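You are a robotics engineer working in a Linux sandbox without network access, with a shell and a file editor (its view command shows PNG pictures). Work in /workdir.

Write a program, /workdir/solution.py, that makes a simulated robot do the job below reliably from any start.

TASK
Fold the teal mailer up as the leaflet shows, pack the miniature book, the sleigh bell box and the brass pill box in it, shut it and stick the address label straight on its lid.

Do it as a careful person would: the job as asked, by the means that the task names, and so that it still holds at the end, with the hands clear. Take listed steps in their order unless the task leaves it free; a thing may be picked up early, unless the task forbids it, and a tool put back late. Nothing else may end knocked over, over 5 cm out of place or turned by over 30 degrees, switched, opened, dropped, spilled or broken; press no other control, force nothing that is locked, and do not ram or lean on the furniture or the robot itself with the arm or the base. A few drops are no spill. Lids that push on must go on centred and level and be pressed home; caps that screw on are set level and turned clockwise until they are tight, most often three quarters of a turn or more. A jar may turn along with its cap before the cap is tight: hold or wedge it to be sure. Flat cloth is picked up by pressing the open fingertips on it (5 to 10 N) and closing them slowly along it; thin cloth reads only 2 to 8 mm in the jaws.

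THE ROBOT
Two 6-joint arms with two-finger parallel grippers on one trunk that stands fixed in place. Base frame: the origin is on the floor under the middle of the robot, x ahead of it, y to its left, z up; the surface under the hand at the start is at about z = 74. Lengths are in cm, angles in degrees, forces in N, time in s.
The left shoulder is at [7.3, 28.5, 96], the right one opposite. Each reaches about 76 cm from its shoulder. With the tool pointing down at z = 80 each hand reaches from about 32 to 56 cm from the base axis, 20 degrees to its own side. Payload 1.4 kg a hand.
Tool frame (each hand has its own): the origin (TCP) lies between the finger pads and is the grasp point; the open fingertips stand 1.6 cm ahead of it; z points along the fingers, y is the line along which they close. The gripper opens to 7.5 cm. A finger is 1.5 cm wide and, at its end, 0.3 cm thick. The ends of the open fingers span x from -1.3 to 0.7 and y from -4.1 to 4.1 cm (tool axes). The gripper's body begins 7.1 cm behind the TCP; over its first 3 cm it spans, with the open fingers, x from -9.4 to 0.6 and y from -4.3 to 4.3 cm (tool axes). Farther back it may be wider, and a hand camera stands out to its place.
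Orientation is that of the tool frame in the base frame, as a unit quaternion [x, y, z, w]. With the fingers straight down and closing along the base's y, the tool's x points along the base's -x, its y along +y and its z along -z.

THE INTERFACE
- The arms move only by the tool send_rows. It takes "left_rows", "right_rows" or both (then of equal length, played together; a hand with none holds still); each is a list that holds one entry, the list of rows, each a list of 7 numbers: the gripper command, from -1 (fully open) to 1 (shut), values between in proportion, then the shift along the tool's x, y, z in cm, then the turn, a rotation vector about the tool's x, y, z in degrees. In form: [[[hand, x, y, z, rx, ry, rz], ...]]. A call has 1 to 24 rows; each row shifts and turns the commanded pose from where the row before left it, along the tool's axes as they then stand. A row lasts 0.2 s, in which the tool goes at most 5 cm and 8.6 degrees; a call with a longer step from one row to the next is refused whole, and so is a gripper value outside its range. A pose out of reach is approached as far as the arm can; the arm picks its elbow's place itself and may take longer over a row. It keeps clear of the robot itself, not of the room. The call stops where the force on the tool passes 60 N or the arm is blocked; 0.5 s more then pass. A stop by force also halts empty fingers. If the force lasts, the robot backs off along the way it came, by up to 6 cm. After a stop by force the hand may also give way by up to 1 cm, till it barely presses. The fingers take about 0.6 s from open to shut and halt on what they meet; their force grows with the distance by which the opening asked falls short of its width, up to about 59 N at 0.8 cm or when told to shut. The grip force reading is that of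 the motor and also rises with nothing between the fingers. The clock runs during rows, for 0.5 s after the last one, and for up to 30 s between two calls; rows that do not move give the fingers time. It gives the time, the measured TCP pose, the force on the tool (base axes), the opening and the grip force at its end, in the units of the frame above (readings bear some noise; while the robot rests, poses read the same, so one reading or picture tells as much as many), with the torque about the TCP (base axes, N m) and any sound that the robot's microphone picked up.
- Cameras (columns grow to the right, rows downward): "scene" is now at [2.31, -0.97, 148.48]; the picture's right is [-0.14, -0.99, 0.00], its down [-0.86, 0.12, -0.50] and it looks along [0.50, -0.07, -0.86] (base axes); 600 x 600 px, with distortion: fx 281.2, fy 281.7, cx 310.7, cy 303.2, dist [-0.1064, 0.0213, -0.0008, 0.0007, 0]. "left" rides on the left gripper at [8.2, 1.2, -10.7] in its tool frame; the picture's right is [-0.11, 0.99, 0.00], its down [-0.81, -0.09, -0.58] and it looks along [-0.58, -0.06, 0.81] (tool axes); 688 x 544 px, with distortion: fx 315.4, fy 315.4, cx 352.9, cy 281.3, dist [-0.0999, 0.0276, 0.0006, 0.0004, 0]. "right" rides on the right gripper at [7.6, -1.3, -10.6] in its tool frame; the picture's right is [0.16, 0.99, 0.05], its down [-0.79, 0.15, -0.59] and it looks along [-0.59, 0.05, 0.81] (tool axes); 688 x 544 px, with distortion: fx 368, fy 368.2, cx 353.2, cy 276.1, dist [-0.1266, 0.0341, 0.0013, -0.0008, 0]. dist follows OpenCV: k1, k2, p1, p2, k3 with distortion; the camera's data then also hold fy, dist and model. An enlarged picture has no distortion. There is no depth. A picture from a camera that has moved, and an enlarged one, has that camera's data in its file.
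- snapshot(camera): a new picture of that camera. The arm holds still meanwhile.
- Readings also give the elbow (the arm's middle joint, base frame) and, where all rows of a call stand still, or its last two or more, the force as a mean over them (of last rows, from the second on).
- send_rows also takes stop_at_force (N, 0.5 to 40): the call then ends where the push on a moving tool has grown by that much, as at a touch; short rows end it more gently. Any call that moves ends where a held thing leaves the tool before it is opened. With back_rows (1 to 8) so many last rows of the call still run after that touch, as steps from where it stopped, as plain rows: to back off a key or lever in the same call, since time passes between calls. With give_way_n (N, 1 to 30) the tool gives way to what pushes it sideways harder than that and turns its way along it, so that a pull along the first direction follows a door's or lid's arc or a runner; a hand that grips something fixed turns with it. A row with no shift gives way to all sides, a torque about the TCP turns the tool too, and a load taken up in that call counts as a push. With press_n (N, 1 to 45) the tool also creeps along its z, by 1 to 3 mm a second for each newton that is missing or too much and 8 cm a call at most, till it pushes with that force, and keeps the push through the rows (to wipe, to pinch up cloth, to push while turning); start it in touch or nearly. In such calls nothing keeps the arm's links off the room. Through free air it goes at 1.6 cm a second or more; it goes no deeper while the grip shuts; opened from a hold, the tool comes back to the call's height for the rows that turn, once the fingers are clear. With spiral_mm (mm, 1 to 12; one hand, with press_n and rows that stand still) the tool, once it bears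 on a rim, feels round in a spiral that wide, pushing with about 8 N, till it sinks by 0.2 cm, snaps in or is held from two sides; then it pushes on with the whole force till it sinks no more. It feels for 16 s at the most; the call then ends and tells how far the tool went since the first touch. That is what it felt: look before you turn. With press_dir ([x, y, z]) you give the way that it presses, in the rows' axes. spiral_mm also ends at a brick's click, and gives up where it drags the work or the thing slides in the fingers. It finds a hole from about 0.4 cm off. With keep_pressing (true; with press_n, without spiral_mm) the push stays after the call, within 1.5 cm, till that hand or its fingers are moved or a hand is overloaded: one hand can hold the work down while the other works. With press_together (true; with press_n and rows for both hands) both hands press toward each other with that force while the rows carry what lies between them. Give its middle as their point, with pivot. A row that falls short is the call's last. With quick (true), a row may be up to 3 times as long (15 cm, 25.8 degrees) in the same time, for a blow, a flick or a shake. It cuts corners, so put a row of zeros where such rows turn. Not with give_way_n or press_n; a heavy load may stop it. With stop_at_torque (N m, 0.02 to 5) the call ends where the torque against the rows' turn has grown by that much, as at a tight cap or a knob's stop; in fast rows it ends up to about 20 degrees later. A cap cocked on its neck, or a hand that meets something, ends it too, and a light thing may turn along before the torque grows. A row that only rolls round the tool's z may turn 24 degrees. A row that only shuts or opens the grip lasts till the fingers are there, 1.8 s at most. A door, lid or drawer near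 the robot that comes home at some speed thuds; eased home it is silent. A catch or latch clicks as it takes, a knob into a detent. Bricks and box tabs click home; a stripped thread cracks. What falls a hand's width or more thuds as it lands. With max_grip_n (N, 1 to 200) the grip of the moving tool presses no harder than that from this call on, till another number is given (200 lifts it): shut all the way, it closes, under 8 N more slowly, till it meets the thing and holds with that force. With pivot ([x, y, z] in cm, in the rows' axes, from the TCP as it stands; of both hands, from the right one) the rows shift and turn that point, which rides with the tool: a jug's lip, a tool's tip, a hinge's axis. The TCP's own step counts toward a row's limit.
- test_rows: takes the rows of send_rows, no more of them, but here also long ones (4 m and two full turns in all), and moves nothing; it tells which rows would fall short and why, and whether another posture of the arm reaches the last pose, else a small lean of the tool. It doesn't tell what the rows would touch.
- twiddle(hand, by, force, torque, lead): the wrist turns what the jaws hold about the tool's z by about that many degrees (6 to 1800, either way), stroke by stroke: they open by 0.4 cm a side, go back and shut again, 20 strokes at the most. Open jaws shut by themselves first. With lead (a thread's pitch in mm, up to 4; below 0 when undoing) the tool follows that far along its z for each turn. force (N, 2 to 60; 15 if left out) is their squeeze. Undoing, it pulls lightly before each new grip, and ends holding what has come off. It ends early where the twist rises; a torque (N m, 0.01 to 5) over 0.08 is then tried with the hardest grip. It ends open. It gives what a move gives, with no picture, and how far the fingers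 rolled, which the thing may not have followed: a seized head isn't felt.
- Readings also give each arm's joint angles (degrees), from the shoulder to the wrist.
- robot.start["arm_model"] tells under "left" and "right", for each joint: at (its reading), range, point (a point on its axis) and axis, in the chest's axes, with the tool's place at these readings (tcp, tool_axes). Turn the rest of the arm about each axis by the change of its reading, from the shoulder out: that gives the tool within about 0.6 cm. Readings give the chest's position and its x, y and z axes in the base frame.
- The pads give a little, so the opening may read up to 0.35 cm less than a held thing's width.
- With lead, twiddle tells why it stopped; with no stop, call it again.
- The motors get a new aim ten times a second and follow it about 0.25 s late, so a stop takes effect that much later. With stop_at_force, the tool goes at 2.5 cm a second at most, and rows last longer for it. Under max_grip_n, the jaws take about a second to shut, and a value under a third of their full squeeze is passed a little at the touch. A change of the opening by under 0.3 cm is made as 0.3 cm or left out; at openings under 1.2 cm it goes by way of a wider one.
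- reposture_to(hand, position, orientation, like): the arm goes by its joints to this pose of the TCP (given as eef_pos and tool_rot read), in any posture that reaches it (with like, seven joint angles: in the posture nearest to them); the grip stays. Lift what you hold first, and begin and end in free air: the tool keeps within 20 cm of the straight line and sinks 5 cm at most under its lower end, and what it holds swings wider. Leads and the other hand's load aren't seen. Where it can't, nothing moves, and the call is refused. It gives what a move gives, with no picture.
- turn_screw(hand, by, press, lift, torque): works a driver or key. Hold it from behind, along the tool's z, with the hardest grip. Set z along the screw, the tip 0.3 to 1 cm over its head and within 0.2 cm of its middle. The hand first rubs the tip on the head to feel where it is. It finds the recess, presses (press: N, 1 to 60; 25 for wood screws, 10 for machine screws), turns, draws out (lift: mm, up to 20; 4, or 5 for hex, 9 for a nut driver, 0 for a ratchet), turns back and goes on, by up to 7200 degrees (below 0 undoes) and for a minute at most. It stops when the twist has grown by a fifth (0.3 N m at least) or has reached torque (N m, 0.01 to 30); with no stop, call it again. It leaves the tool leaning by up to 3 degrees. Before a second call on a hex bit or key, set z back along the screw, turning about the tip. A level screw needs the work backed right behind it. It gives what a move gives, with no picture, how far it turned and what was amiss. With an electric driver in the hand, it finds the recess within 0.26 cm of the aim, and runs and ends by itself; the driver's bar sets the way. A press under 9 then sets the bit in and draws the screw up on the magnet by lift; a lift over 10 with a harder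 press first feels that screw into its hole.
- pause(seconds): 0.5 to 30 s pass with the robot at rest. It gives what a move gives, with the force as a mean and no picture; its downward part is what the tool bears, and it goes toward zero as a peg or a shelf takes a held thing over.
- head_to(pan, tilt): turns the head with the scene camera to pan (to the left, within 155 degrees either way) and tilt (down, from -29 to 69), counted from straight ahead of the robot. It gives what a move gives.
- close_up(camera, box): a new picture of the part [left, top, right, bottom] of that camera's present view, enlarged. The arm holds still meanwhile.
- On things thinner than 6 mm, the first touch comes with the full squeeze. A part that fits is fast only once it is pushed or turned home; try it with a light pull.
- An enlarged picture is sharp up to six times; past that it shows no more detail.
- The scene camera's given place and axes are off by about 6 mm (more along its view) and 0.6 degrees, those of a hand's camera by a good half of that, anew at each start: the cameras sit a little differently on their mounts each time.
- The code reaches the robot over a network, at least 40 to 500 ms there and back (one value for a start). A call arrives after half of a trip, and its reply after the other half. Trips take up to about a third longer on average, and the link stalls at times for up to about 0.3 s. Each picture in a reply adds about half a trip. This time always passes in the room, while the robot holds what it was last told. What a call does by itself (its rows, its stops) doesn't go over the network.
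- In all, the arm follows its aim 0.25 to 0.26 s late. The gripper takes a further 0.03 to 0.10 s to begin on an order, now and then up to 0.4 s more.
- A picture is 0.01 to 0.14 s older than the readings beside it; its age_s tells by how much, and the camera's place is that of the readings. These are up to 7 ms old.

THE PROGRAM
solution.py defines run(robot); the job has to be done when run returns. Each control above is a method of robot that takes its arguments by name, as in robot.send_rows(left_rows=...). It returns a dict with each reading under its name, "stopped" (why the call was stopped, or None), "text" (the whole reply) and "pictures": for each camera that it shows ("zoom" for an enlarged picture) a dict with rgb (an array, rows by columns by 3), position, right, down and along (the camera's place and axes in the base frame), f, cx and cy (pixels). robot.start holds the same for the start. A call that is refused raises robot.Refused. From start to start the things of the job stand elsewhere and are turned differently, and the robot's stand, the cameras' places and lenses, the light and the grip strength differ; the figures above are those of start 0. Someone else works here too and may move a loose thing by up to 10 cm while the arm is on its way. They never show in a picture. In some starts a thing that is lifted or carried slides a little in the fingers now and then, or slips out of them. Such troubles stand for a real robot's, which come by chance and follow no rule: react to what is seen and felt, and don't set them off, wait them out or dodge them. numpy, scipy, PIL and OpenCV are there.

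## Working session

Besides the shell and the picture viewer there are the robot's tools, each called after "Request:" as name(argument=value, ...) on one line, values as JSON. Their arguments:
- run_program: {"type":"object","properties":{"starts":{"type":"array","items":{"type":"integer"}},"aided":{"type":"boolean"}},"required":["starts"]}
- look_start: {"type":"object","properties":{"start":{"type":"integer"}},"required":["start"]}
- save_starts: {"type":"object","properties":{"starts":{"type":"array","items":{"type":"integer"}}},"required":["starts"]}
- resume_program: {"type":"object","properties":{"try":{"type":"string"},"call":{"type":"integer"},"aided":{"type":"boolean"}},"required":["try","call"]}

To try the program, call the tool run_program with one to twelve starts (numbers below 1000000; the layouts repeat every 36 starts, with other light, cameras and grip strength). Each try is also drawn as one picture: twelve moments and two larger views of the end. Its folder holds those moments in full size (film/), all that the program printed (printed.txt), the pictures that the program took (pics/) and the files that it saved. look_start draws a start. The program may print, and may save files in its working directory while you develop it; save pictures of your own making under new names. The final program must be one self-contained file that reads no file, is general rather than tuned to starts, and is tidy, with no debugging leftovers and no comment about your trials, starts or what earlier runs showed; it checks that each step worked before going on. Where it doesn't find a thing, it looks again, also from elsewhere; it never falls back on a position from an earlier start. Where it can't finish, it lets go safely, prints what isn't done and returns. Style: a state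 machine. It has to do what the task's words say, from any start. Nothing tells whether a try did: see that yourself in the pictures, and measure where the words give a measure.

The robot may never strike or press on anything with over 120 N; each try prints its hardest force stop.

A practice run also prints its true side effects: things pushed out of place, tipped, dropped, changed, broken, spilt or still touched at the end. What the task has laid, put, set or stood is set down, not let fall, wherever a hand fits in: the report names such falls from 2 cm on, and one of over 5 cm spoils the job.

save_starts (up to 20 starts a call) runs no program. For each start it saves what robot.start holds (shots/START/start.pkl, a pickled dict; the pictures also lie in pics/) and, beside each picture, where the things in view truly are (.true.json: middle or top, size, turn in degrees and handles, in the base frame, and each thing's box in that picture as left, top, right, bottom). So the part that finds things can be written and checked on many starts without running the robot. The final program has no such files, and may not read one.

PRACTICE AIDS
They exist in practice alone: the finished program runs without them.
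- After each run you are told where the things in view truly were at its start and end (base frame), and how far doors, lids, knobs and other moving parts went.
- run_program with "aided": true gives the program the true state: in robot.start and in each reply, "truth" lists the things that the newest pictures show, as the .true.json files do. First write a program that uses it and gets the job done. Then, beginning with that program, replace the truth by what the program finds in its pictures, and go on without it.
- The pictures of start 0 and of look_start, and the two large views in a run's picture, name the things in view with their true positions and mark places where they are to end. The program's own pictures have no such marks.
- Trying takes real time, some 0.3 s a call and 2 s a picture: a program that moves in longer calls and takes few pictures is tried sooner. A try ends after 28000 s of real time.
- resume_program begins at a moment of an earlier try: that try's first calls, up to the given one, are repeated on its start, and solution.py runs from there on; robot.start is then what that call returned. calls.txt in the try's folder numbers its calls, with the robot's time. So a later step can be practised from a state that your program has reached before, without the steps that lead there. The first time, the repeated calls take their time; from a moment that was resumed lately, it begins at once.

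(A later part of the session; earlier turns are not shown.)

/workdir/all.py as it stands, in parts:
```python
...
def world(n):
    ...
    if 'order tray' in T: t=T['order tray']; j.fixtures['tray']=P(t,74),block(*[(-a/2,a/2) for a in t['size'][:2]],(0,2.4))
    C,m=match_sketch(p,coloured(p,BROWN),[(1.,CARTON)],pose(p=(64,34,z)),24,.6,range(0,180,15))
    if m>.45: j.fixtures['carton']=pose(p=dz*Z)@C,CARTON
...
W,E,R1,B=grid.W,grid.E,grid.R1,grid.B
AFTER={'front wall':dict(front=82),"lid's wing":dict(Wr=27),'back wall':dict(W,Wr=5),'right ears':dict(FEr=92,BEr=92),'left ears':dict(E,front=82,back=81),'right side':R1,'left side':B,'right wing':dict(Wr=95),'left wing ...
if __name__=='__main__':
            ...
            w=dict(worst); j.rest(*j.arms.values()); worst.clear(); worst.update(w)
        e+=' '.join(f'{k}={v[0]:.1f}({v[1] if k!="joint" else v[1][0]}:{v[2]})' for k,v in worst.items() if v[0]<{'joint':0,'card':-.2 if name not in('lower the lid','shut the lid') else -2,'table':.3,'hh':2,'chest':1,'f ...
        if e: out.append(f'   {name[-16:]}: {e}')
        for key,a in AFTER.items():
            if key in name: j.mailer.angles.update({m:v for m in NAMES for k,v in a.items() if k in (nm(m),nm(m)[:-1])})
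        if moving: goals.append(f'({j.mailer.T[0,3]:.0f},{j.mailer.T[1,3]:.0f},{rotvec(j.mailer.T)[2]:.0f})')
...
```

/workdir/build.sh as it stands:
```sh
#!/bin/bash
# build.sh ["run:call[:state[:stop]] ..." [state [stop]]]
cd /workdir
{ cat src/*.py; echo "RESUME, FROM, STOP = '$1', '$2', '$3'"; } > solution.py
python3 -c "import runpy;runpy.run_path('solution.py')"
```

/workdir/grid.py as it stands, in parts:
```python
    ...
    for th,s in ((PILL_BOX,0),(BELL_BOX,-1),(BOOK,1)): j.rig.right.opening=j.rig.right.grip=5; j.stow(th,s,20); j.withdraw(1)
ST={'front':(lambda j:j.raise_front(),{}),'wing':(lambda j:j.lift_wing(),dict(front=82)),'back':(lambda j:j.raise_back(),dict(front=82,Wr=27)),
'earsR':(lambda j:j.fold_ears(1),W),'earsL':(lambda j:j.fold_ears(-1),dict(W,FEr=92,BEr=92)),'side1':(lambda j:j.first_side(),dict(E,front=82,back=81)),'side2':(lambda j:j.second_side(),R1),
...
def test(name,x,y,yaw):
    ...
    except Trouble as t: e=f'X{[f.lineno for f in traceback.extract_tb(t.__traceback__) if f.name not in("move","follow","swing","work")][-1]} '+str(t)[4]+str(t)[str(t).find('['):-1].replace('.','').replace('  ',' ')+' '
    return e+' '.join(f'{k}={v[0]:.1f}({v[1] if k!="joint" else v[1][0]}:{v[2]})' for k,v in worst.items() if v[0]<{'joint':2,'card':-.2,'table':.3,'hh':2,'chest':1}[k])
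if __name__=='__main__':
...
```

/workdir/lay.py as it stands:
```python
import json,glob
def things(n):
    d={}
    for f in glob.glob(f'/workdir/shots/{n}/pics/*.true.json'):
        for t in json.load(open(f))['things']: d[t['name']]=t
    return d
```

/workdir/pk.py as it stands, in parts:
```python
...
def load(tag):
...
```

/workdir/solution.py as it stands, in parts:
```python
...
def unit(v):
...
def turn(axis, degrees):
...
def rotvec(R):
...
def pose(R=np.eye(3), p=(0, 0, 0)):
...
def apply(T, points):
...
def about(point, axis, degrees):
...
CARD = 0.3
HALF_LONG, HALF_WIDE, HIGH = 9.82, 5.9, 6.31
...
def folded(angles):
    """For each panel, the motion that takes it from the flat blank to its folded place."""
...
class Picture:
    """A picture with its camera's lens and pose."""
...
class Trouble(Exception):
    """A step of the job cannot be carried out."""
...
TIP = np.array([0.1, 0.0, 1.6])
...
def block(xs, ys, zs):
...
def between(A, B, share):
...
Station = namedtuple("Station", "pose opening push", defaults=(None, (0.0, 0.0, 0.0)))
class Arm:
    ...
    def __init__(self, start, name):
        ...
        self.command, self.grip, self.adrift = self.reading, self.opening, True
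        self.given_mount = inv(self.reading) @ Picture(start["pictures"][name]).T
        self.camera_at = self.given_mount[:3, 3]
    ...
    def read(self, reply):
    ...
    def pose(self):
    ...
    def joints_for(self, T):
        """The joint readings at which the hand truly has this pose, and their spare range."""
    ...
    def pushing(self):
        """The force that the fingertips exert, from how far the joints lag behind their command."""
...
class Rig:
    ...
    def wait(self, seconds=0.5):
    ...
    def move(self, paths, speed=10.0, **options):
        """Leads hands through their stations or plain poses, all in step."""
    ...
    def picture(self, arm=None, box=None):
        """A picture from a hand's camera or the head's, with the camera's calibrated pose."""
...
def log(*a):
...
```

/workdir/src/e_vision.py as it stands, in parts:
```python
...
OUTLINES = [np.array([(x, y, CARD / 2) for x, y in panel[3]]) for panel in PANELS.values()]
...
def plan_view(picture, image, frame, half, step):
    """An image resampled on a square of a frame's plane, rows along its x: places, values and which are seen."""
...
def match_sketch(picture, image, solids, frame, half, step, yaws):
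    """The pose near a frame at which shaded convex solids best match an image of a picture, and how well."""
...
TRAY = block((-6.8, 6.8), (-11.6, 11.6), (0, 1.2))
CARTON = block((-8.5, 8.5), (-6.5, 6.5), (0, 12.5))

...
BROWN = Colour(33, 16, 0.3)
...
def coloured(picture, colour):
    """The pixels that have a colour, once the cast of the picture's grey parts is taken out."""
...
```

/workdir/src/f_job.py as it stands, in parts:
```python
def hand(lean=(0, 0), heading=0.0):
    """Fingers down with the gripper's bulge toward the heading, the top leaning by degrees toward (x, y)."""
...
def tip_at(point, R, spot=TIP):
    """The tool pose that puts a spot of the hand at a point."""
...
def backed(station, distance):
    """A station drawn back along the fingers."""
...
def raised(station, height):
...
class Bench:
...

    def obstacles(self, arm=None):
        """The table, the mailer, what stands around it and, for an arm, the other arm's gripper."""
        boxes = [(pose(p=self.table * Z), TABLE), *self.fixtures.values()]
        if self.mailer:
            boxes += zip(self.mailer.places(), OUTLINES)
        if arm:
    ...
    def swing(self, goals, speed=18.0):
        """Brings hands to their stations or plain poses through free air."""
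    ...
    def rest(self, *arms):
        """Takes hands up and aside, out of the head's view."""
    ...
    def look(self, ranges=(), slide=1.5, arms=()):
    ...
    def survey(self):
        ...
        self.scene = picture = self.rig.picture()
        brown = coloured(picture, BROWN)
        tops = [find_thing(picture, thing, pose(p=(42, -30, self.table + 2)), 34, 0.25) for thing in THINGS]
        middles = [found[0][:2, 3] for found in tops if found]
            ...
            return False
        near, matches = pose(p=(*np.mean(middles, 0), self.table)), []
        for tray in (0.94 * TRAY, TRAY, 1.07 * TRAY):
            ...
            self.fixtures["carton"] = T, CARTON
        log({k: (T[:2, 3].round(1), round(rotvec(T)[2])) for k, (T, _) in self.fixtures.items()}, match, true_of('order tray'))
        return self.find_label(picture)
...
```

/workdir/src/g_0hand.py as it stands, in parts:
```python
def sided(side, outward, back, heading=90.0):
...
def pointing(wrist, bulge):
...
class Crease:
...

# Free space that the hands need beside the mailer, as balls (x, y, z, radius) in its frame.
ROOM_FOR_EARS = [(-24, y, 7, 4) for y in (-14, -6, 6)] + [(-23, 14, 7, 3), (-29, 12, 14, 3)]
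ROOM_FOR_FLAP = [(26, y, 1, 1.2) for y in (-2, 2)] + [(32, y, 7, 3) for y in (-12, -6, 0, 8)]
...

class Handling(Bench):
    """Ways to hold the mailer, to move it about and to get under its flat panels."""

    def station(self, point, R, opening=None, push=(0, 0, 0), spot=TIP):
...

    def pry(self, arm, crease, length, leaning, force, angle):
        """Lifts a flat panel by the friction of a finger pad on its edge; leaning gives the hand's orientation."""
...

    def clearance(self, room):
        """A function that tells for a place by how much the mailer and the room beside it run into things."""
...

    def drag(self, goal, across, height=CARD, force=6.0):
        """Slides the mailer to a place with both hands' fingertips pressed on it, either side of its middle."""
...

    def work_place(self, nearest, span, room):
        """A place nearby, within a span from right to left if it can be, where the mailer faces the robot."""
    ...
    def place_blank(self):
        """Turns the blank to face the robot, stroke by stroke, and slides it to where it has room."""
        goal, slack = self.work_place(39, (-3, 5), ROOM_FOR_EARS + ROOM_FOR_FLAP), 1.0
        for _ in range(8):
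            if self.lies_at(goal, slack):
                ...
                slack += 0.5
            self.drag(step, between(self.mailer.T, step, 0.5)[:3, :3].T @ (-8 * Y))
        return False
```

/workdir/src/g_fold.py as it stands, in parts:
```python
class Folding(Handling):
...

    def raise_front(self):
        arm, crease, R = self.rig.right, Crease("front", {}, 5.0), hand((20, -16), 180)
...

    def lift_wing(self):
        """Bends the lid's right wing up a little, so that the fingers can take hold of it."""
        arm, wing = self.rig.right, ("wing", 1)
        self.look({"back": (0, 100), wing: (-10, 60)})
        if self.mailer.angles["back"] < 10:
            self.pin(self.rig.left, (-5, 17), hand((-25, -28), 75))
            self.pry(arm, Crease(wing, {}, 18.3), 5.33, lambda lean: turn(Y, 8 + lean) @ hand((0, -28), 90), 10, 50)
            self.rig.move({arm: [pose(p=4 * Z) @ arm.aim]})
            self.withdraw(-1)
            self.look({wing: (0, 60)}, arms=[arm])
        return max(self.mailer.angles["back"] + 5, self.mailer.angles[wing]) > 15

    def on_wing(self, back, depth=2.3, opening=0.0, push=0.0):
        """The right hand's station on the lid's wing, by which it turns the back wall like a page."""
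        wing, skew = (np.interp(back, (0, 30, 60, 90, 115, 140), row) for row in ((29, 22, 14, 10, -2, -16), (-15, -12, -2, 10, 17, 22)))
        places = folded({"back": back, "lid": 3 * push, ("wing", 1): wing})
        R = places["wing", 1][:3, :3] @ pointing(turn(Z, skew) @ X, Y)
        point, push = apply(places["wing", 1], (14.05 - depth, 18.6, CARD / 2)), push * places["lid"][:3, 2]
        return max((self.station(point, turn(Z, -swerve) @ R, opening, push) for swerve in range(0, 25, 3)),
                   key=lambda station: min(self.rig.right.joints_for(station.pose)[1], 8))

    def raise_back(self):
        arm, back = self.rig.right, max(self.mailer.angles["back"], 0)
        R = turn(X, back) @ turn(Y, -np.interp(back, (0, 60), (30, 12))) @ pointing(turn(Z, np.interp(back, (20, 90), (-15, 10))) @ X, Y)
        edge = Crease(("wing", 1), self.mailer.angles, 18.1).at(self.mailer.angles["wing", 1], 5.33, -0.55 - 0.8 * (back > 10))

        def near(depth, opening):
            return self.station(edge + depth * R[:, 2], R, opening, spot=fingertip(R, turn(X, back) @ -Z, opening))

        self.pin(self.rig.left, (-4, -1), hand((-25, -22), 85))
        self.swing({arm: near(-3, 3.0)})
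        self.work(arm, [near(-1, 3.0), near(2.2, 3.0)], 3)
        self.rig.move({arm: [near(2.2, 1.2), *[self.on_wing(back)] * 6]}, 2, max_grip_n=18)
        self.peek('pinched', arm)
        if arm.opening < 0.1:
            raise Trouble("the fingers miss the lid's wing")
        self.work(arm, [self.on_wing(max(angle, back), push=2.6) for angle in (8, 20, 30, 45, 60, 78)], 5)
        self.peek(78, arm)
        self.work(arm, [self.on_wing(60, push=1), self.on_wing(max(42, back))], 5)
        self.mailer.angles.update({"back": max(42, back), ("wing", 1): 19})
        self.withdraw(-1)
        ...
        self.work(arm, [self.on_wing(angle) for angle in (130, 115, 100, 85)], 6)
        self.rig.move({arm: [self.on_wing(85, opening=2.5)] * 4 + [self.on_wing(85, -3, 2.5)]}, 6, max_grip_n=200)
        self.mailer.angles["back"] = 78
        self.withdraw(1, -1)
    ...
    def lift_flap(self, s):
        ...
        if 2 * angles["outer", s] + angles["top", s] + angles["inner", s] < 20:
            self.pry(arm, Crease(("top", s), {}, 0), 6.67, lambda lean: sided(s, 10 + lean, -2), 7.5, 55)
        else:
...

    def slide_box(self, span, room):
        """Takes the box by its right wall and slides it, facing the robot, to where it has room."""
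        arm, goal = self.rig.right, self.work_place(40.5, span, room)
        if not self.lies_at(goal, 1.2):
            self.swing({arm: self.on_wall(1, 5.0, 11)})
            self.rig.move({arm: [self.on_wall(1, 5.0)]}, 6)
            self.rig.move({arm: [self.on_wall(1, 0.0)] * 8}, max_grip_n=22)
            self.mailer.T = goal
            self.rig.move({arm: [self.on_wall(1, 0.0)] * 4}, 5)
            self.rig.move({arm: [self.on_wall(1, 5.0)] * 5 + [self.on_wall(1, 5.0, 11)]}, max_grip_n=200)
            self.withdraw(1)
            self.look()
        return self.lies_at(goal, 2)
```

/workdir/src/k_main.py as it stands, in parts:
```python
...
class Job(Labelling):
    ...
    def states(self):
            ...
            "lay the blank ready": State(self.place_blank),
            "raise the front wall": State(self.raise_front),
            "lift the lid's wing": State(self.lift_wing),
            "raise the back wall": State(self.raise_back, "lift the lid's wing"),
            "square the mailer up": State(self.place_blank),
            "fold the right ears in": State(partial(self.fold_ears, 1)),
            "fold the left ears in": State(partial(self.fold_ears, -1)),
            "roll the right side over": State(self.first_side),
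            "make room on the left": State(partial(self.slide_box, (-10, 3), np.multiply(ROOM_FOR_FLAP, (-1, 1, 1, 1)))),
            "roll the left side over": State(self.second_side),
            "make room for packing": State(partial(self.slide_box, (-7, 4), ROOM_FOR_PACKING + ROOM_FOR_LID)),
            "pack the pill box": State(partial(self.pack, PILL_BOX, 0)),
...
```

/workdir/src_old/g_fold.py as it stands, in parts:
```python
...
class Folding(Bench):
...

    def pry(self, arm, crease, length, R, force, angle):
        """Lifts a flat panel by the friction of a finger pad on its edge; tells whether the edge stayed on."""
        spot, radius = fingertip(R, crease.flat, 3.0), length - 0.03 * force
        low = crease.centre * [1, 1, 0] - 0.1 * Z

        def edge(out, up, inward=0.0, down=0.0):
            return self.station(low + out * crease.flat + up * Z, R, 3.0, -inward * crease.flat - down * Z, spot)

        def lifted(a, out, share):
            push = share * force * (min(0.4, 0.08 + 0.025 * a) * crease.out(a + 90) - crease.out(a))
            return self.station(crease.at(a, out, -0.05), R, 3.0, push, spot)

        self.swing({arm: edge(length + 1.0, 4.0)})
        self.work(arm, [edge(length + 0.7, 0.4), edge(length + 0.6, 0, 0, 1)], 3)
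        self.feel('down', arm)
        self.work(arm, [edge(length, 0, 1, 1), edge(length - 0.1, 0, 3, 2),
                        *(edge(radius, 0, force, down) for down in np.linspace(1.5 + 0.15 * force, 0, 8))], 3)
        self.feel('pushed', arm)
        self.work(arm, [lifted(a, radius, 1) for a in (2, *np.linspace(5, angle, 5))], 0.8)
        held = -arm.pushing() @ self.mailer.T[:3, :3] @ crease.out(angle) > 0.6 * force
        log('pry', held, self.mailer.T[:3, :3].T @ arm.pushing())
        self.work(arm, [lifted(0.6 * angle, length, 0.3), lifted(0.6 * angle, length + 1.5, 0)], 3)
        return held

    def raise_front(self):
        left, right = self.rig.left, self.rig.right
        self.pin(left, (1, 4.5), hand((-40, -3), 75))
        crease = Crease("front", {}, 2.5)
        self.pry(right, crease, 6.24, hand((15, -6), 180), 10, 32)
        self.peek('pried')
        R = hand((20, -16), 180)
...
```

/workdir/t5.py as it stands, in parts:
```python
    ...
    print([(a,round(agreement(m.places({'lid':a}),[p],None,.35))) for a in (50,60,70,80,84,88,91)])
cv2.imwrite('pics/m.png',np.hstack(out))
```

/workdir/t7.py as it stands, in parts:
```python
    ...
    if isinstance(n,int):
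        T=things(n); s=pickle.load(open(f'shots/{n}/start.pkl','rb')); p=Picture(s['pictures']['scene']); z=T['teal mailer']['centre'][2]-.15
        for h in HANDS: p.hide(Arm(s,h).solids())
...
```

```bash
cd /workdir && cat sub.py && cp -r src src_bak_086 && python3 - <<'EOF'
import re
p='src/g_0hand.py'; s=open(p).read()
a=s.index('    def pry('); b=s.index('    def clearance(')
s=s[:a]+'''    def pry(self, arm, crease, length, R, force, angle):
        """Lifts a flat panel by the friction of a finger pad that pushes against its edge."""
        low, spot = crease.centre * [1, 1, 0] - 0.1 * Z, fingertip(R, crease.flat, 6.5)

        def edge(out, up, inward=0.0, down=0.0):
            return self.station(low + out * crease.flat + up * Z, R, 6.5, -inward * crease.flat - down * Z, spot)

        def lifted(a, out, share):
            push = share * (force * min(0.25, 0.017 * a) * crease.out(a + 90) - thrust * crease.out(a))
            return self.station(crease.at(a, out, -0.12), R, 6.5, push, spot)

        for thrust in (force, 1.25 * force):
            radius = length - 0.06 * thrust
            self.swing({arm: edge(length + 1.0, 4.0)})
            self.work(arm, [edge(length + 0.8, 0.4), edge(length + 0.6, 0, 0, 1)], 3)
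            self.feel('down', arm)
            self.work(arm, [edge(length - 0.2, 0, 2.5, down) for down in (1, 1, 1, 2)], 1.5)
            self.feel('touch', arm)
            self.work(arm, [edge(radius, 0, thrust, down) for down in (3, 3, 2, 1, 0)], 3)
            self.feel('pushed', arm)
            self.work(arm, [lifted(a, radius, 1) for a in (2, *np.linspace(5, angle, 5))], 0.8)
            held = -arm.pushing() @ self.mailer.T[:3, :3] @ crease.out(angle) > 0.6 * thrust
            self.peek(f'pry {held}', arm)
            self.work(arm, [lifted(0.6 * angle, length, 0.3), lifted(0.6 * angle, length + 1.5, 0)], 3)
            if held:
                return
            self.look(slide=1.0)
        raise Trouble("a panel does not come up from the table")

'''+s[b:]
a=s.index('    def drag('); b=s.index('    def work_place(')
s=s[:a]+'''    def plan_drag(self, goal, pairs, tilt):
        """For each hand a hold, the way out of it, an orientation and the fingertip that hooks there."""
        places = [self.mailer.T, goal]
        obstacles = [self.obstacles(place=place) for place in places]

        def hook(arm, hold, line, yaw, lean):
            R = turn(Z, line + yaw) @ turn(Y, arm.side * tilt) @ sided(arm.side, 0, -lean)
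            spot = fingertip(R, -Z, 2.6) - np.clip(1.2 * R[2, 0], -0.4, 0.4) * X
            room = min(1.5, *(arm.room(place @ tip_at(hold[:3] + lift * Z, R, spot), around)
                              for place, around in zip(places, obstacles) for lift in (0, 7)))
            return room - 0.01 * abs(yaw) - 0.003 * abs(lean - 22), (hold[:3], turn(Z, hold[3]) @ X, R, spot)

        plans, halfway = [], between(*places, 0.5)
        for rank, pair in enumerate(pairs):
            left, right = sorted(np.array(pair), key=lambda hold: -apply(halfway, hold[:3])[1])
            line = math.degrees(math.atan2(*(right - left)[1::-1]))
            askew = abs(rotvec(halfway @ pose(turn(Z, line + 90)))[2])
            if askew < 55:
                merits, hooks = zip(*(max((hook(arm, hold, line, *option) for option in product((0, -25, 25), (27, 15, 0, -12, 40))),
                                          key=lambda found: found[0]) for arm, hold in zip(self.arms.values(), (left, right))))
                plans.append((min(merits) - (askew / 50) ** 2 - 0.3 * (rank > 0), dict(zip(self.arms.values(), hooks))))
        if not plans:
            raise Trouble("the mailer offers no hold for both hands")
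        log('drag', [(round(m, 1), [h[0][:2] for h in p.values()]) for m, p in plans])
        return max(plans, key=lambda plan: plan[0])[1]

    def drag(self, goal, pairs, tilt, down, squeeze):
        """Slides the mailer to a place between the hands' outer fingers, hooked behind one of some pairs of holds."""
        start, hooks = self.mailer.T, self.plan_drag(goal, pairs, tilt)

        def on(arm, share, lift, out=0.0, firm=0.0, pull=0.0):
            (hold, way_out, R, spot), T = hooks[arm], between(start, goal, share)
            inward = T[:3, :3] @ unit(hooks[self.arms[-arm.side]][0] - hold)
            travel = apply(goal, hold) - apply(start, hold)
            push = firm * (squeeze * inward - down * Z) + pull * 0.4 * (down + 1) * travel / (np.linalg.norm(travel) + 0.3)
            return Station(T @ tip_at(hold + out * way_out + (lift - 0.04 * firm * down) * Z, R, spot), 2.6, push)

        def both(steps, speed):
            self.rig.move({arm: [on(arm, *step) for step in steps] for arm in hooks}, speed)

        self.swing({arm: on(arm, 0, 8, 1.2) for arm in hooks})
        both([(0, 1.2, 1.2)], 10)
        both([(0, 0, 1.2), (0, 0, 1.0, 0.3), (0, 0, 0, 0.4), (0, 0, 0, 1)], 3)
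        self.peek('hooked', *hooks)
        both([(share, 0, 0, 1, 1) for share in np.linspace(0, 1, 7)], 5)
        self.feel('drag', *hooks)
        for _ in range(2):
            short = {arm: (apply(arm.aim, TIP) - apply(arm.pose(), TIP)) * [1, 1, 0] for arm in hooks}
            self.rig.move({arm: [Station(arm.aim, None, arm.push + 1.6 * np.clip(short[arm], -1, 1))] * 3 for arm in hooks})
        both([(1, 0, 0, 1), (1, 0), (1, 1, 0.5)], 3)
        both([(1, 8, 1.2)], 12)
        self.mailer.T = goal
        self.rest(*hooks)
        self.look(slide=3)

'''+s[b:]
s=s.replace("self.drag(step, between(self.mailer.T, step, 0.5)[:3, :3].T @ (-8 * Y))","self.drag(step, NOOK_PAIRS, tilt=4.5, down=4.5, squeeze=2.5)")
s=s.replace('''

class Handling(Bench):''','''# Nooks in the blank's edge that take a fingertip: x, y, z and the direction in which each opens.
NOOKS = {s: [(s * x, y, 0.1, 90 + s * (way - 90)) for x, y, way in
             ((15.4, -6.55, -45), (10.5, 12.45, 22), (15.4, 6.55, 45), (9.25, 23.3, 37))] for s in (-1, 1)}
NOOK_PAIRS = [(NOOKS[-1][1], NOOKS[1][1])] + [(NOOKS[s][0], other) for s in (-1, 1) for other in NOOKS[-s][1:]]


class Handling(Bench):''',1)
open(p,'w').write(s)

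p='src/f_job.py'; s=open(p).read()
s=s.replace('''    def obstacles(self, arm=None):
        """The table, the mailer, what stands around it and, for an arm, the other arm's gripper."""''','''    def obstacles(self, arm=None, place=None):
        """The table, the mailer at its own or another place, what stands around and, for an arm, the other hand."""''')
s=s.replace("            boxes += zip(self.mailer.places(), OUTLINES)","            place = self.mailer.T if place is None else place\n            boxes += zip((place @ T for T in folded(self.mailer.angles).values()), OUTLINES)")
a=s.index("        near, matches = pose(p=(*np.mean"); b=s.index("        log({k: (T[:2, 3]")
s=s[:a]+'''        self.fixtures["tray"] = find_tray(picture, pose(p=(*np.mean(middles, 0), self.table)))
        T, match = find_carton(picture, pose(p=(64, 34, self.table)))
        if match > 0.45:
            self.fixtures["carton"] = T, CARTON
'''+s[b:]
s=s.replace("        brown = coloured(picture, BROWN)\n","")
open(p,'w').write(s)

p='src/e_vision.py'; s=open(p).read()
s=s.replace("CARTON = block((-8.5, 8.5), (-6.5, 6.5), (0, 12.5))","CARTON = np.vstack([block((-8.4, 8.4), (-6.4, 6.4), (0,)), block((-8.8, 8.8), (-6.8, 6.8), (12.2,))])")
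s+='''

def find_tray(picture, near):
    """The pose and the corners of the tray, which is darker than the table, near a place."""
    blue = np.log(picture.rgb[..., 2] + 20.0)
    dark = np.clip(np.percentile(plan_view(picture, blue, near, 15, 0.5)[1], 75) - blue, 0, 0.5)
    found = [(*match_sketch(picture, dark, [(1.0, tray), (0.7, tray * [0.84, 0.9, 0] + 0.6 * Z)],
                            near, 4, 0.3, range(0, 180, 5)), tray) for tray in (0.94 * TRAY, TRAY, 1.07 * TRAY)]
    T, _, tray = max(found, key=lambda match: match[1])
    return T, tray * [1, 1, 2]


def find_carton(picture, near):
    """The pose of the open brown carton, and how well it matches."""
    brown = coloured(picture, BROWN)
    rough, _ = match_sketch(picture, brown, [(1.0, CARTON)], near, 24, 0.6, range(0, 180, 15))
    return match_sketch(picture, brown, [(1.0, CARTON)], rough, 4, 0.3, range(0, 180, 5))
'''
open(p,'w').write(s)

p='src/g_fold.py'; s=open(p).read()
a=s.index('    def raise_front('); b=s.index('        self.work(arm, [self.on_wing(max(angle, back), push=2.6)')
s=s[:a]+'''    def lift_wing(self):
        """Bends the lid's right wing up a little, so that the fingers can take hold of it."""
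        arm, wing = self.rig.right, ("wing", 1)
        self.look({"front": (0, 100), "back": (0, 100), wing: (-10, 60)})
        if self.mailer.angles["back"] < 10:
            self.pin(self.rig.left, (-5, 17), hand((-25, -28), 75))
            self.pry(arm, Crease(wing, {}, 18.3), 5.33, turn(Z, -12) @ turn(Y, 8) @ hand((0, -28), 90), 10, 50)
            self.rig.move({arm: [pose(p=4 * Z) @ arm.aim]})
            self.withdraw(-1)
            self.look({wing: (0, 60)}, arms=[arm])
        return max(self.mailer.angles["back"] + 5, self.mailer.angles[wing]) > 15

    def on_wing(self, back, depth=2.3, opening=0.0, push=0.0, tip=0.0):
        """The right hand's station on the lid's wing, with the blank tipped up about its front crease."""
        wing, skew = (np.interp(back + tip, (0, 30, 60, 90, 115, 140), row)
                      for row in ((29, 22, 14, 10, -2, -16), (-15, -12, -2, 10, 17, 22)))
        places = folded({"back": back, "lid": 3 * push, ("wing", 1): wing + tip / 4})
        tipped = about(-HALF_WIDE * Y, X, tip)
        place = tipped @ places["wing", 1]
        R = place[:3, :3] @ pointing(turn(Z, skew) @ X, Y)
        point, push = apply(place, (14.05 - depth, 18.6, CARD / 2)), push * (tipped @ places["lid"])[:3, 2]
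        return max((self.station(point, turn(Z, -swerve) @ R, opening, push) for swerve in range(0, 25, 3)),
                   key=lambda station: min(self.rig.right.joints_for(station.pose)[1], 8))

    def pinch_wing(self, back):
        arm, wing = self.rig.right, ("wing", 1)
        R = (turn(X, back) @ turn(Y, -np.interp(back, (0, 60), (30, 12)))
             @ pointing(turn(Z, np.interp(back, (20, 90), (-15, 10))) @ X, Y))
        edge = Crease(wing, self.mailer.angles, 18.1).at(self.mailer.angles[wing], 5.33, -0.55 - 0.8 * (back > 10))

        def near(depth, opening):
            return self.station(edge + depth * R[:, 2], R, opening, spot=fingertip(R, turn(X, back) @ -Z, opening))

        self.swing({arm: near(-3, 3.0)})
        self.work(arm, [near(-1, 3.0), near(2.2, 3.0)], 3)
        self.rig.move({arm: [near(2.2, 1.2), *[self.on_wing(back)] * 6]}, 2, max_grip_n=18)
        self.peek('pinched', arm)
        if arm.opening < 0.1:
            raise Trouble("the fingers miss the lid's wing")

    def release_wing(self, back):
        self.rig.move({self.rig.right: [self.on_wing(back, opening=2.5)] * 4 + [self.on_wing(back, -3, 2.5)]}, 6, max_grip_n=200)

    def crease_front(self):
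        """Pins the front wall and tips the rest of the blank up by the wing, which leaves the wall a little raised."""
        arm = self.rig.right
        if self.mailer.angles["front"] < 14:
            self.pin(self.rig.left, (-4, -7.8), hand((-25, -10), 85), force=22)
            self.pinch_wing(0)
            top = 42 + 4 * self.attempt
            self.work(arm, [self.on_wing(7 * share, push=1.3 * share, tip=tip)
                            for share, tip in ((0.5, 6), (1, 14), (1, 24), (1, 33), (1, top))], 5)
            self.peek('tipped', arm)
            self.rig.wait(3)
            self.work(arm, [self.on_wing(3, tip=30), self.on_wing(0, tip=20)], 5)
            self.withdraw(-1)
            self.rig.move({arm: [self.on_wing(0, tip=tip) for tip in (10, 0)]}, 5)
            self.release_wing(0)
            self.withdraw(1)
            self.look({"front": (0, 60), ("wing", 1): (15, 40)}, 3)
        return self.mailer.angles["front"] >= 12

    def raise_front(self):
        arm, crease, R = self.rig.right, Crease("front", {}, 2.5), hand((20, -16), 180)

        def on(a, radius, push=0.0):
            return self.station(crease.at(a, radius, -0.3 * (a > 5)), R, 0.0, push * crease.out(max(a + 90, 135)))

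        if self.mailer.angles["front"] <= 68:
            self.pin(self.rig.left, (1, 4.5), hand((-40, -3), 75), force=24)
            self.swing({arm: on(25, 9.0)})
            self.work(arm, [on(15, 8.5), on(1, 7.2), on(1, 6.3)], 4)
            self.work(arm, [on(12, 5.9, 4), on(22, 5.7, 6), *(on(a, 5.4, 6.5) for a in (35, 50, 70)),
                            *(on(a, 5.2, 5 + self.attempt) for a in (90, 105, 120, 130, 141))], 3)
            self.peek('over', arm)
            self.rig.wait(15)
            self.work(arm, [on(a, 5.0) for a in range(140, 59, -20)] + [backed(on(60, 5.0), 5)], 6)
            self.withdraw(1, -1)
            self.look({"front": (0, 110)})
        return self.mailer.angles["front"] > 68

    def raise_back(self):
        arm, back = self.rig.right, max(self.mailer.angles["back"], 0)
        self.pin(self.rig.left, (-4, -1), hand((-25, -22), 85))
        self.pinch_wing(back)
'''+s[b:]
s=s.replace("        self.rig.move({arm: [self.on_wing(85, opening=2.5)] * 4 + [self.on_wing(85, -3, 2.5)]}, 6, max_grip_n=200)\n","        self.release_wing(85)\n")
s=s.replace("lambda lean: sided(s, 10 + lean, -2), 7.5, 55)","sided(s, 10, -2), 7.5, 55)")
a=s.index('    def slide_box(')
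s=s[:a]+'''    def slide_box(self, span, room):
        """Takes the box by its front wall and slides it, facing the robot, to where it has room."""
        arm, goal = self.rig.right, self.work_place(40.5, span, room)
        angle = min(self.mailer.angles["front"], 90)

        def on(opening, height=3.4):
            return self.station(Crease("front", {}, 3.5).at(angle, height), turn(X, 90 - angle) @ sided(1, 20, 0, 180), opening)

        if not self.lies_at(goal, 1.2):
            self.swing({arm: on(4.5, 11)})
            self.rig.move({arm: [on(4.5)]}, 6)
            self.rig.move({arm: [on(0.0)] * 8}, max_grip_n=22)
            self.mailer.T = goal
            self.rig.move({arm: [on(0.0)] * 4}, 5)
            self.rig.move({arm: [on(4.0)] * 5 + [on(4.0, 11)]}, max_grip_n=200)
            self.withdraw(1)
            self.look()
        return self.lies_at(goal, 2)
'''
open(p,'w').write(s)
EOF
grep -n "heading\|78" runs/08[0-5]*/solution.py 2>/dev/null | grep -n "wing" | head -5; ls runs | tail -12; sed -n 280,335p src/e_vision.py
```

```text
import glob
def sub(a,b,n=1):
    hits=[f for f in glob.glob('/workdir/src/*.py') if a in open(f).read()]
    assert len(hits)==1,(a,hits)
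    s=open(hits[0]).read(); assert n==0 or s.count(a)==n,(a,s.count(a))
    open(hits[0],'w').write(s.replace(a,b))
10:runs/080_start2/solution.py:1302:        self.work(arm, [self.on_wing(max(angle, back), push=2.6) for angle in (8, 20, 30, 45, 60, 78)], 5)
28:runs/081_start30/solution.py:1302:        self.work(arm, [self.on_wing(max(angle, back), push=2.6) for angle in (8, 20, 30, 45, 60, 78)], 5)
46:runs/082_start30/solution.py:1302:        self.work(arm, [self.on_wing(max(angle, back), push=2.6) for angle in (8, 20, 30, 45, 60, 78)], 5)
64:runs/083_start30/solution.py:1302:        self.work(arm, [self.on_wing(max(angle, back), push=2.6) for angle in (8, 20, 30, 45, 60, 78)], 5)
82:runs/084_start30/solution.py:1302:        self.work(arm, [self.on_wing(max(angle, back), push=2.6) for angle in (8, 20, 30, 45, 60, 78)], 5)
074_start6
075_start6
076_start2
077_start2
078_start2
079_start2
080_start2
081_start30
082_start30
083_start30
084_start30
085_start2
def plan_view(picture, image, frame, half, step):
    """An image resampled on a square of a frame's plane, rows along its x: places, values and which are seen."""
    marks = np.arange(-round(half / step), round(half / step) + 1) * step
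    grid = apply(frame, np.dstack([*np.meshgrid(marks, marks, indexing="ij"), np.zeros((len(marks),) * 2)]))
    pixels = picture.project(grid)
    return grid, sample(image, pixels), picture.shows(pixels)


def match_sketch(picture, image, solids, frame, half, step, yaws):
    """The pose near a frame at which shaded convex solids best match an image of a picture, and how well."""
    def detail(view):
        return cv2.GaussianBlur(view, (0, 0), 0.8) - cv2.GaussianBlur(view, (0, 0), 8)

    best = frame, 0.0
    for yaw in yaws:
        turned = frame @ pose(turn(Z, yaw))
        outlines = [apply(inv(turned), picture.on_level(apply(turned, corners), frame[2, 3]))[:, 1::-1] / step
                    for _, corners in solids]
        rim = round(np.abs(np.vstack(outlines)).max() + 3 / step)
        sketch = np.zeros((2 * rim + 1,) * 2, np.float32)
        for (shade, _), outline in zip(solids, outlines):
            cv2.fillConvexPoly(sketch, cv2.convexHull(np.int32(np.round(outline) + rim)), shade)
        grid, view, seen = plan_view(picture, np.float32(image), turned, half + rim * step, step)
        view, sketch = detail(view) * seen, detail(sketch)
        energy = cv2.boxFilter(view * view, -1, sketch.shape, normalize=False)[rim:-rim, rim:-rim]
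        score = cv2.matchTemplate(view, sketch, cv2.TM_CCORR) / np.sqrt((energy + 5) * (sketch * sketch).sum())
        _, peak, _, (column, row) = cv2.minMaxLoc(score)
        if peak > best[1]:
            best = pose(turned[:3, :3], grid[row + rim, column + rim]), peak
    return best


def search_mailer(mailer, picture, half, yaws):
    """Moves the mailer to where its shape best matches the teal in a picture; tells how well it does."""
    solids = [(1.0, apply(place, outline)) for place, outline in zip(folded(mailer.angles).values(), OUTLINES)]
    teal = teal_of(picture)[..., 1] > 0.22
    rough, _ = match_sketch(picture, teal, solids, mailer.T, half, 0.6, yaws)
    mailer.T, match = match_sketch(picture, teal, solids, rough, 4, 0.3, range(-8, 9, 2))
    return match


# The label's frame: x along its lines of text, y toward the feeder's back. Its front strip overhangs.
LABEL_X, LABEL_Y, FEEDER_HIGH = 5.0, 4.6, 7.5
LABEL = block((-LABEL_X, LABEL_X), (-LABEL_Y, LABEL_Y), (0,))
FEEDER = block((-6, 6), (-2.2, 9.6), (-FEEDER_HIGH, 0))
TRAY = block((-6.8, 6.8), (-11.6, 11.6), (0, 1.2))
CARTON = np.vstack([block((-8.4, 8.4), (-6.4, 6.4), (0,)), block((-8.8, 8.8), (-6.8, 6.8), (12.2,))])


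def match_label(picture, frame, half, step, yaws):
    """The pose of a light label on a dark feeder near a frame, and how well it matches."""
    return match_sketch(picture, np.log(picture.rgb.mean(2) + 40), [(-0.75, FEEDER), (0.25, LABEL)], frame, half, step, yaws)


Colour = namedtuple("Colour", "hue hue_range saturation")
BROWN = Colour(33, 16, 0.3)
```

```bash
cd /workdir && python3 - <<'EOF'
from sub import sub
sub("turn(Z, -12) @ turn(Y, 8) @ hand((0, -28), 90)","turn(Y, 8) @ hand((0, -28), 78)")
sub('''            "raise the front wall": State(self.raise_front),
            "lift the lid's wing": State(self.lift_wing),
            "raise the back wall": State(self.raise_back, "lift the lid's wing"),
            "square the mailer up": State(self.place_blank),
            "fold the right ears in": State(partial(self.fold_ears, 1)),
            "fold the left ears in": State(partial(self.fold_ears, -1)),
            "roll the right side over": State(self.first_side),
            "make room on the left": State(partial(self.slide_box, (-10, 3), np.multiply(ROOM_FOR_FLAP, (-1, 1, 1, 1)))),
            "roll the left side over": State(self.second_side),
''','''            "lift the lid's wing": State(self.lift_wing, "lay the blank ready"),
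            "crease the front wall": State(self.crease_front, "lay the blank ready"),
            "raise the front wall": State(self.raise_front, "lay the blank ready"),
            "raise the back wall": State(self.raise_back, "lay the blank ready"),
            "make room for the right ears": State(partial(self.slide_box, (-7, 7), flipped(ROOM_FOR_EARS))),
            "fold the right ears in": State(partial(self.fold_ears, 1), "make room for the right ears"),
            "make room for the left ears": State(partial(self.slide_box, (-7, 7), ROOM_FOR_EARS)),
            "fold the left ears in": State(partial(self.fold_ears, -1), "make room for the left ears"),
            "make room for the right side": State(partial(self.slide_box, (-3, 10), ROOM_FOR_FLAP)),
            "roll the right side over": State(self.first_side, "make room for the right side"),
            "make room for the left side": State(partial(self.slide_box, (-10, 3), flipped(ROOM_FOR_FLAP))),
            "roll the left side over": State(self.second_side, "make room for the left side"),
''')
sub('''# Free space that the hands need''','''def flipped(room):
    return [(-x, *rest) for x, *rest in room]


# Free space that the hands need''')
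sub('''        goal, slack = self.work_place(39, (-3, 5), ROOM_FOR_EARS + ROOM_FOR_FLAP), 1.0
''','''        if self.mailer.angles["front"] > 60:
            return self.slide_box((-3, 5), ROOM_FOR_BACK)
        goal, slack = self.work_place(39, (-3, 5), ROOM_FOR_BACK), 1.0
''')
sub('''ROOM_FOR_EARS = [''','''ROOM_FOR_BACK = [(-25, y, 4, 1.5) for y in (-5, 4)] + [(-34, 0, 10, 3), (-32, -3, 18, 5), (22, 16, 4, 3)]
ROOM_FOR_EARS = [''')
s=open('all.py').read()
s=s.replace("""AFTER={'front wall':dict(front=82),""","""AFTER={'crease the':dict(front=22),'raise the front':dict(front=82),""")
s=s.replace("    C,m=match_sketch(p,coloured(p,BROWN),[(1.,CARTON)],pose(p=(64,34,z)),24,.6,range(0,180,15))","    C,m=find_carton(p,pose(p=(64,34,z)))")
s=s.replace("        for key,a in AFTER.items():\n            if key in name:","        for key,a in AFTER.items():\n            if key in name and not moving:")
s=s.replace("'chest':1,","'chest':2.5,")
open('all.py','w').write(s)
s=open('grid.py').read()
s=s.replace("ST={'front':(lambda j:j.raise_front(),{}),'wing':(lambda j:j.lift_wing(),dict(front=82)),","ST={'crease':(lambda j:j.crease_front(),dict(Wr=27)),'front':(lambda j:j.raise_front(),dict(front=22,Wr=27)),'wing':(lambda j:j.lift_wing(),{}),")
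s=s.replace("'chest':1}","'chest':2.5}")
open('grid.py','w').write(s)
EOF
./build.sh && time python3 grid.py wing,crease,front,back "[(x,y,-90) for x in (38,41,44,47) for y in (-10,0,12)]"
```

```text
wing (44, -10, -90) chest=1.9(Lupper:1126)
wing (47, -10, -90) chest=1.6(Lupper:1126)
crease (38, -10, -90) chest=1.3(Lcam:1125)
crease (38, 0, -90) chest=1.3(Lcam:1125)
crease (38, 12, -90) chest=1.3(Lcam:1125)
crease (47, -10, -90) table=-0.1(Rcam:1317)
crease (47, 12, -90) chest=2.4(Rupper:1317) table=-0.1(Rcam:1317)
front (38, -10, -90) chest=0.4(Rbody:1353)
front (38, 0, -90) chest=0.5(Rbody:1353)
front (38, 12, -90) chest=0.5(Rbody:1353)
front (47, -10, -90) chest=2.2(Lupper:1354)
back (47, -10, -90) table=-0.1(Rcam:1317)
back (47, 12, -90) chest=2.4(Rupper:1317) table=-0.1(Rcam:1317)
real	0m42.798s
user	0m42.452s
sys	0m0.114s
```

```bash
cd /workdir && python3 - <<'EOF'
from lay import things
import numpy as np
print(list(things(7).keys()))
for n in range(36):
    T=things(n)
    for k,t in T.items():
        if 'leaflet' in k or 'basket' in k:
            c=np.array(t['centre'][:2]); a=np.radians(t['yaw']); R=np.array([[np.cos(a),-np.sin(a)],[np.sin(a),np.cos(a)]])
            cs=np.array([c+R@[sx*t['size'][0]/2,sy*t['size'][1]/2] for sx in(-1,1) for sy in(-1,1)])
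            if cs[:,0].min()<74 and 'leaflet' in k: print(n,k,t['size'],cs[np.argsort(cs[:,0])[:2]].round(0).tolist(),T['teal mailer']['centre'][:2],T['teal mailer']['yaw'])
EOF
python3 grid.py crease,front "[(x,0,-90) for x in (39,40)]"
```

```text
['teal mailer', 'miniature book', 'teal mailer inside', 'sleigh bell box', 'brass pill box', 'address label', 'mailing carton right flap', 'label feeder', 'mailing carton front flap', 'mailing carton back flap', 'mailing carton', 'mailing carton left flap', 'teal mailer left inner wall', 'order tray', 'teal mailer left wall top', 'teal mailer left back ear']
crease (39, 0, -90) chest=2.3(Lcam:1125)
front (39, 0, -90) chest=1.5(Rbody:1353)
front (40, 0, -90) chest=2.5(Rbody:1353)
```

```bash
cd /workdir && python3 - <<'EOF'
import runpy,pickle,cv2,numpy as np
from lay import things
S=runpy.run_path('solution.py'); globals().update(S)
ims=[]
for n in (7,9,10,25,31,2):
    s=pickle.load(open(f'shots/{n}/start.pkl','rb')); p=Picture(s['pictures']['scene']); z=things(n)['teal mailer']['centre'][2]-.15
    g,v,_=plan_view(p,p.rgb,pose(p=(55,0,z)),50,.25); v=np.ascontiguousarray(v[::-1,::-1,::-1])
    for x in (70,): cv2.line(v,(0,int((105-x)*4)),(400,int((105-x)*4)),(0,0,255),1)
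    cv2.line(v,(200,0),(200,400),(0,0,255),1); cv2.putText(v,str(n),(5,70),0,.7,(0,0,255),2); ims.append(v[50:360])
cv2.imwrite('pics/m.png',np.vstack([np.hstack(ims[:3]),np.hstack(ims[3:])]))
EOF
```

```text
(no output)
```

View /workdir/pics/m.png

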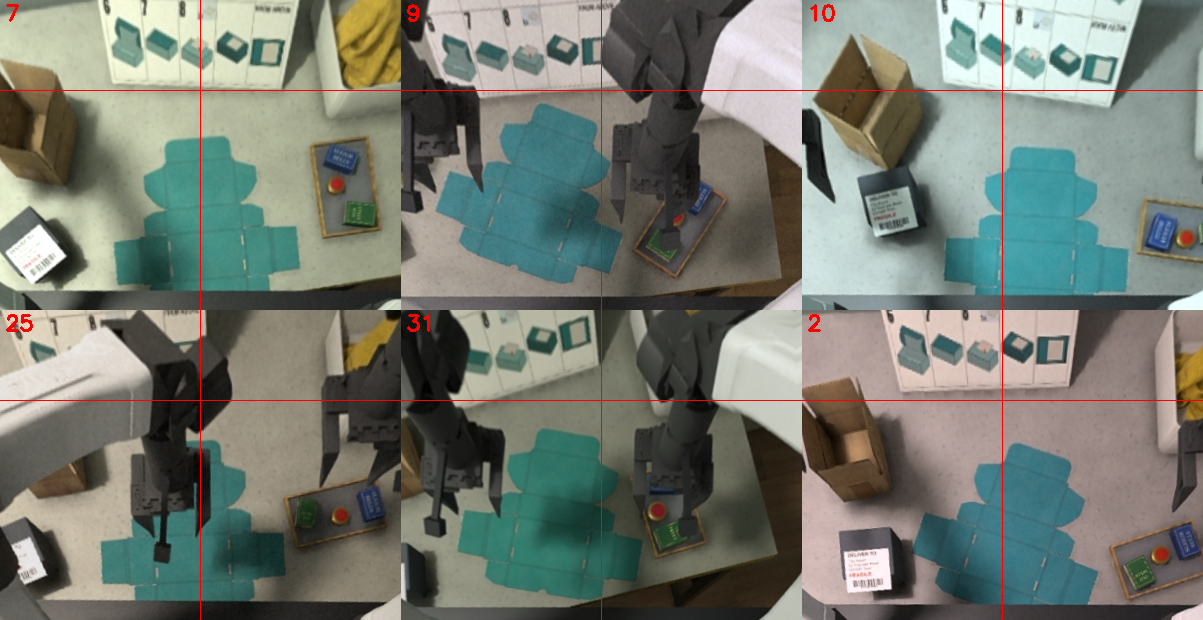

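```bash
cd /workdir && cat lp.py
```

```text
from dry import *
from lay import things
j,r=setup(); arm=j.rig.left
for n in range(36):
    T=things(n); l=T.get('address label'); M=T['teal mailer']
    if not l: f=T['label feeder']; L=pose(turn(Z,f['yaw']),(*f['centre'][:2],M['centre'][2]+7.4))@pose(p=-3.7*Y)
    else: L=pose(turn(Z,l['yaw']),l['centre'])
    if L[0,3]>35: continue
    ob=Boxes([(L,FEEDER),(pose(p=(L[2,3]-7.5)*Z),TABLE)]); res=[]
    for side,bul,bend,skew in product((1,-1),(1,-1),(50,60,70,77),range(-60,61,15)):
        R=turn(X,-bend)@pointing(turn(Z,skew)@-Y,bul*X)
        def g(y,z,o):
            q,sp=arm.kinematics.solve(L@tip_at(np.array([3.3*side,y,z]),R,fingertip(R,-Z-Y,o)))
            return min(sp/3,arm.gaps(q,o,CHEST)[1:].min(),arm.gaps(q,o,ob)[1:-4].min()+2)
        res.append((round(min(g(-4.95,.5,7.5),g(-4.6,-1,7.5),g(-1.8,.4,0),g(-1.8,8,0)),1),side,bul,bend,skew))
    print(n,L[:3,3].round(),round(rotvec(L)[2]),*[max([x for x in res if x[3]==b and x[2]*x[4]<=30],key=lambda x:min(x[0],3.5)-.005*abs(x[4])+.05*x[1]*x[2]) for b in (50,60,70,77)])
```

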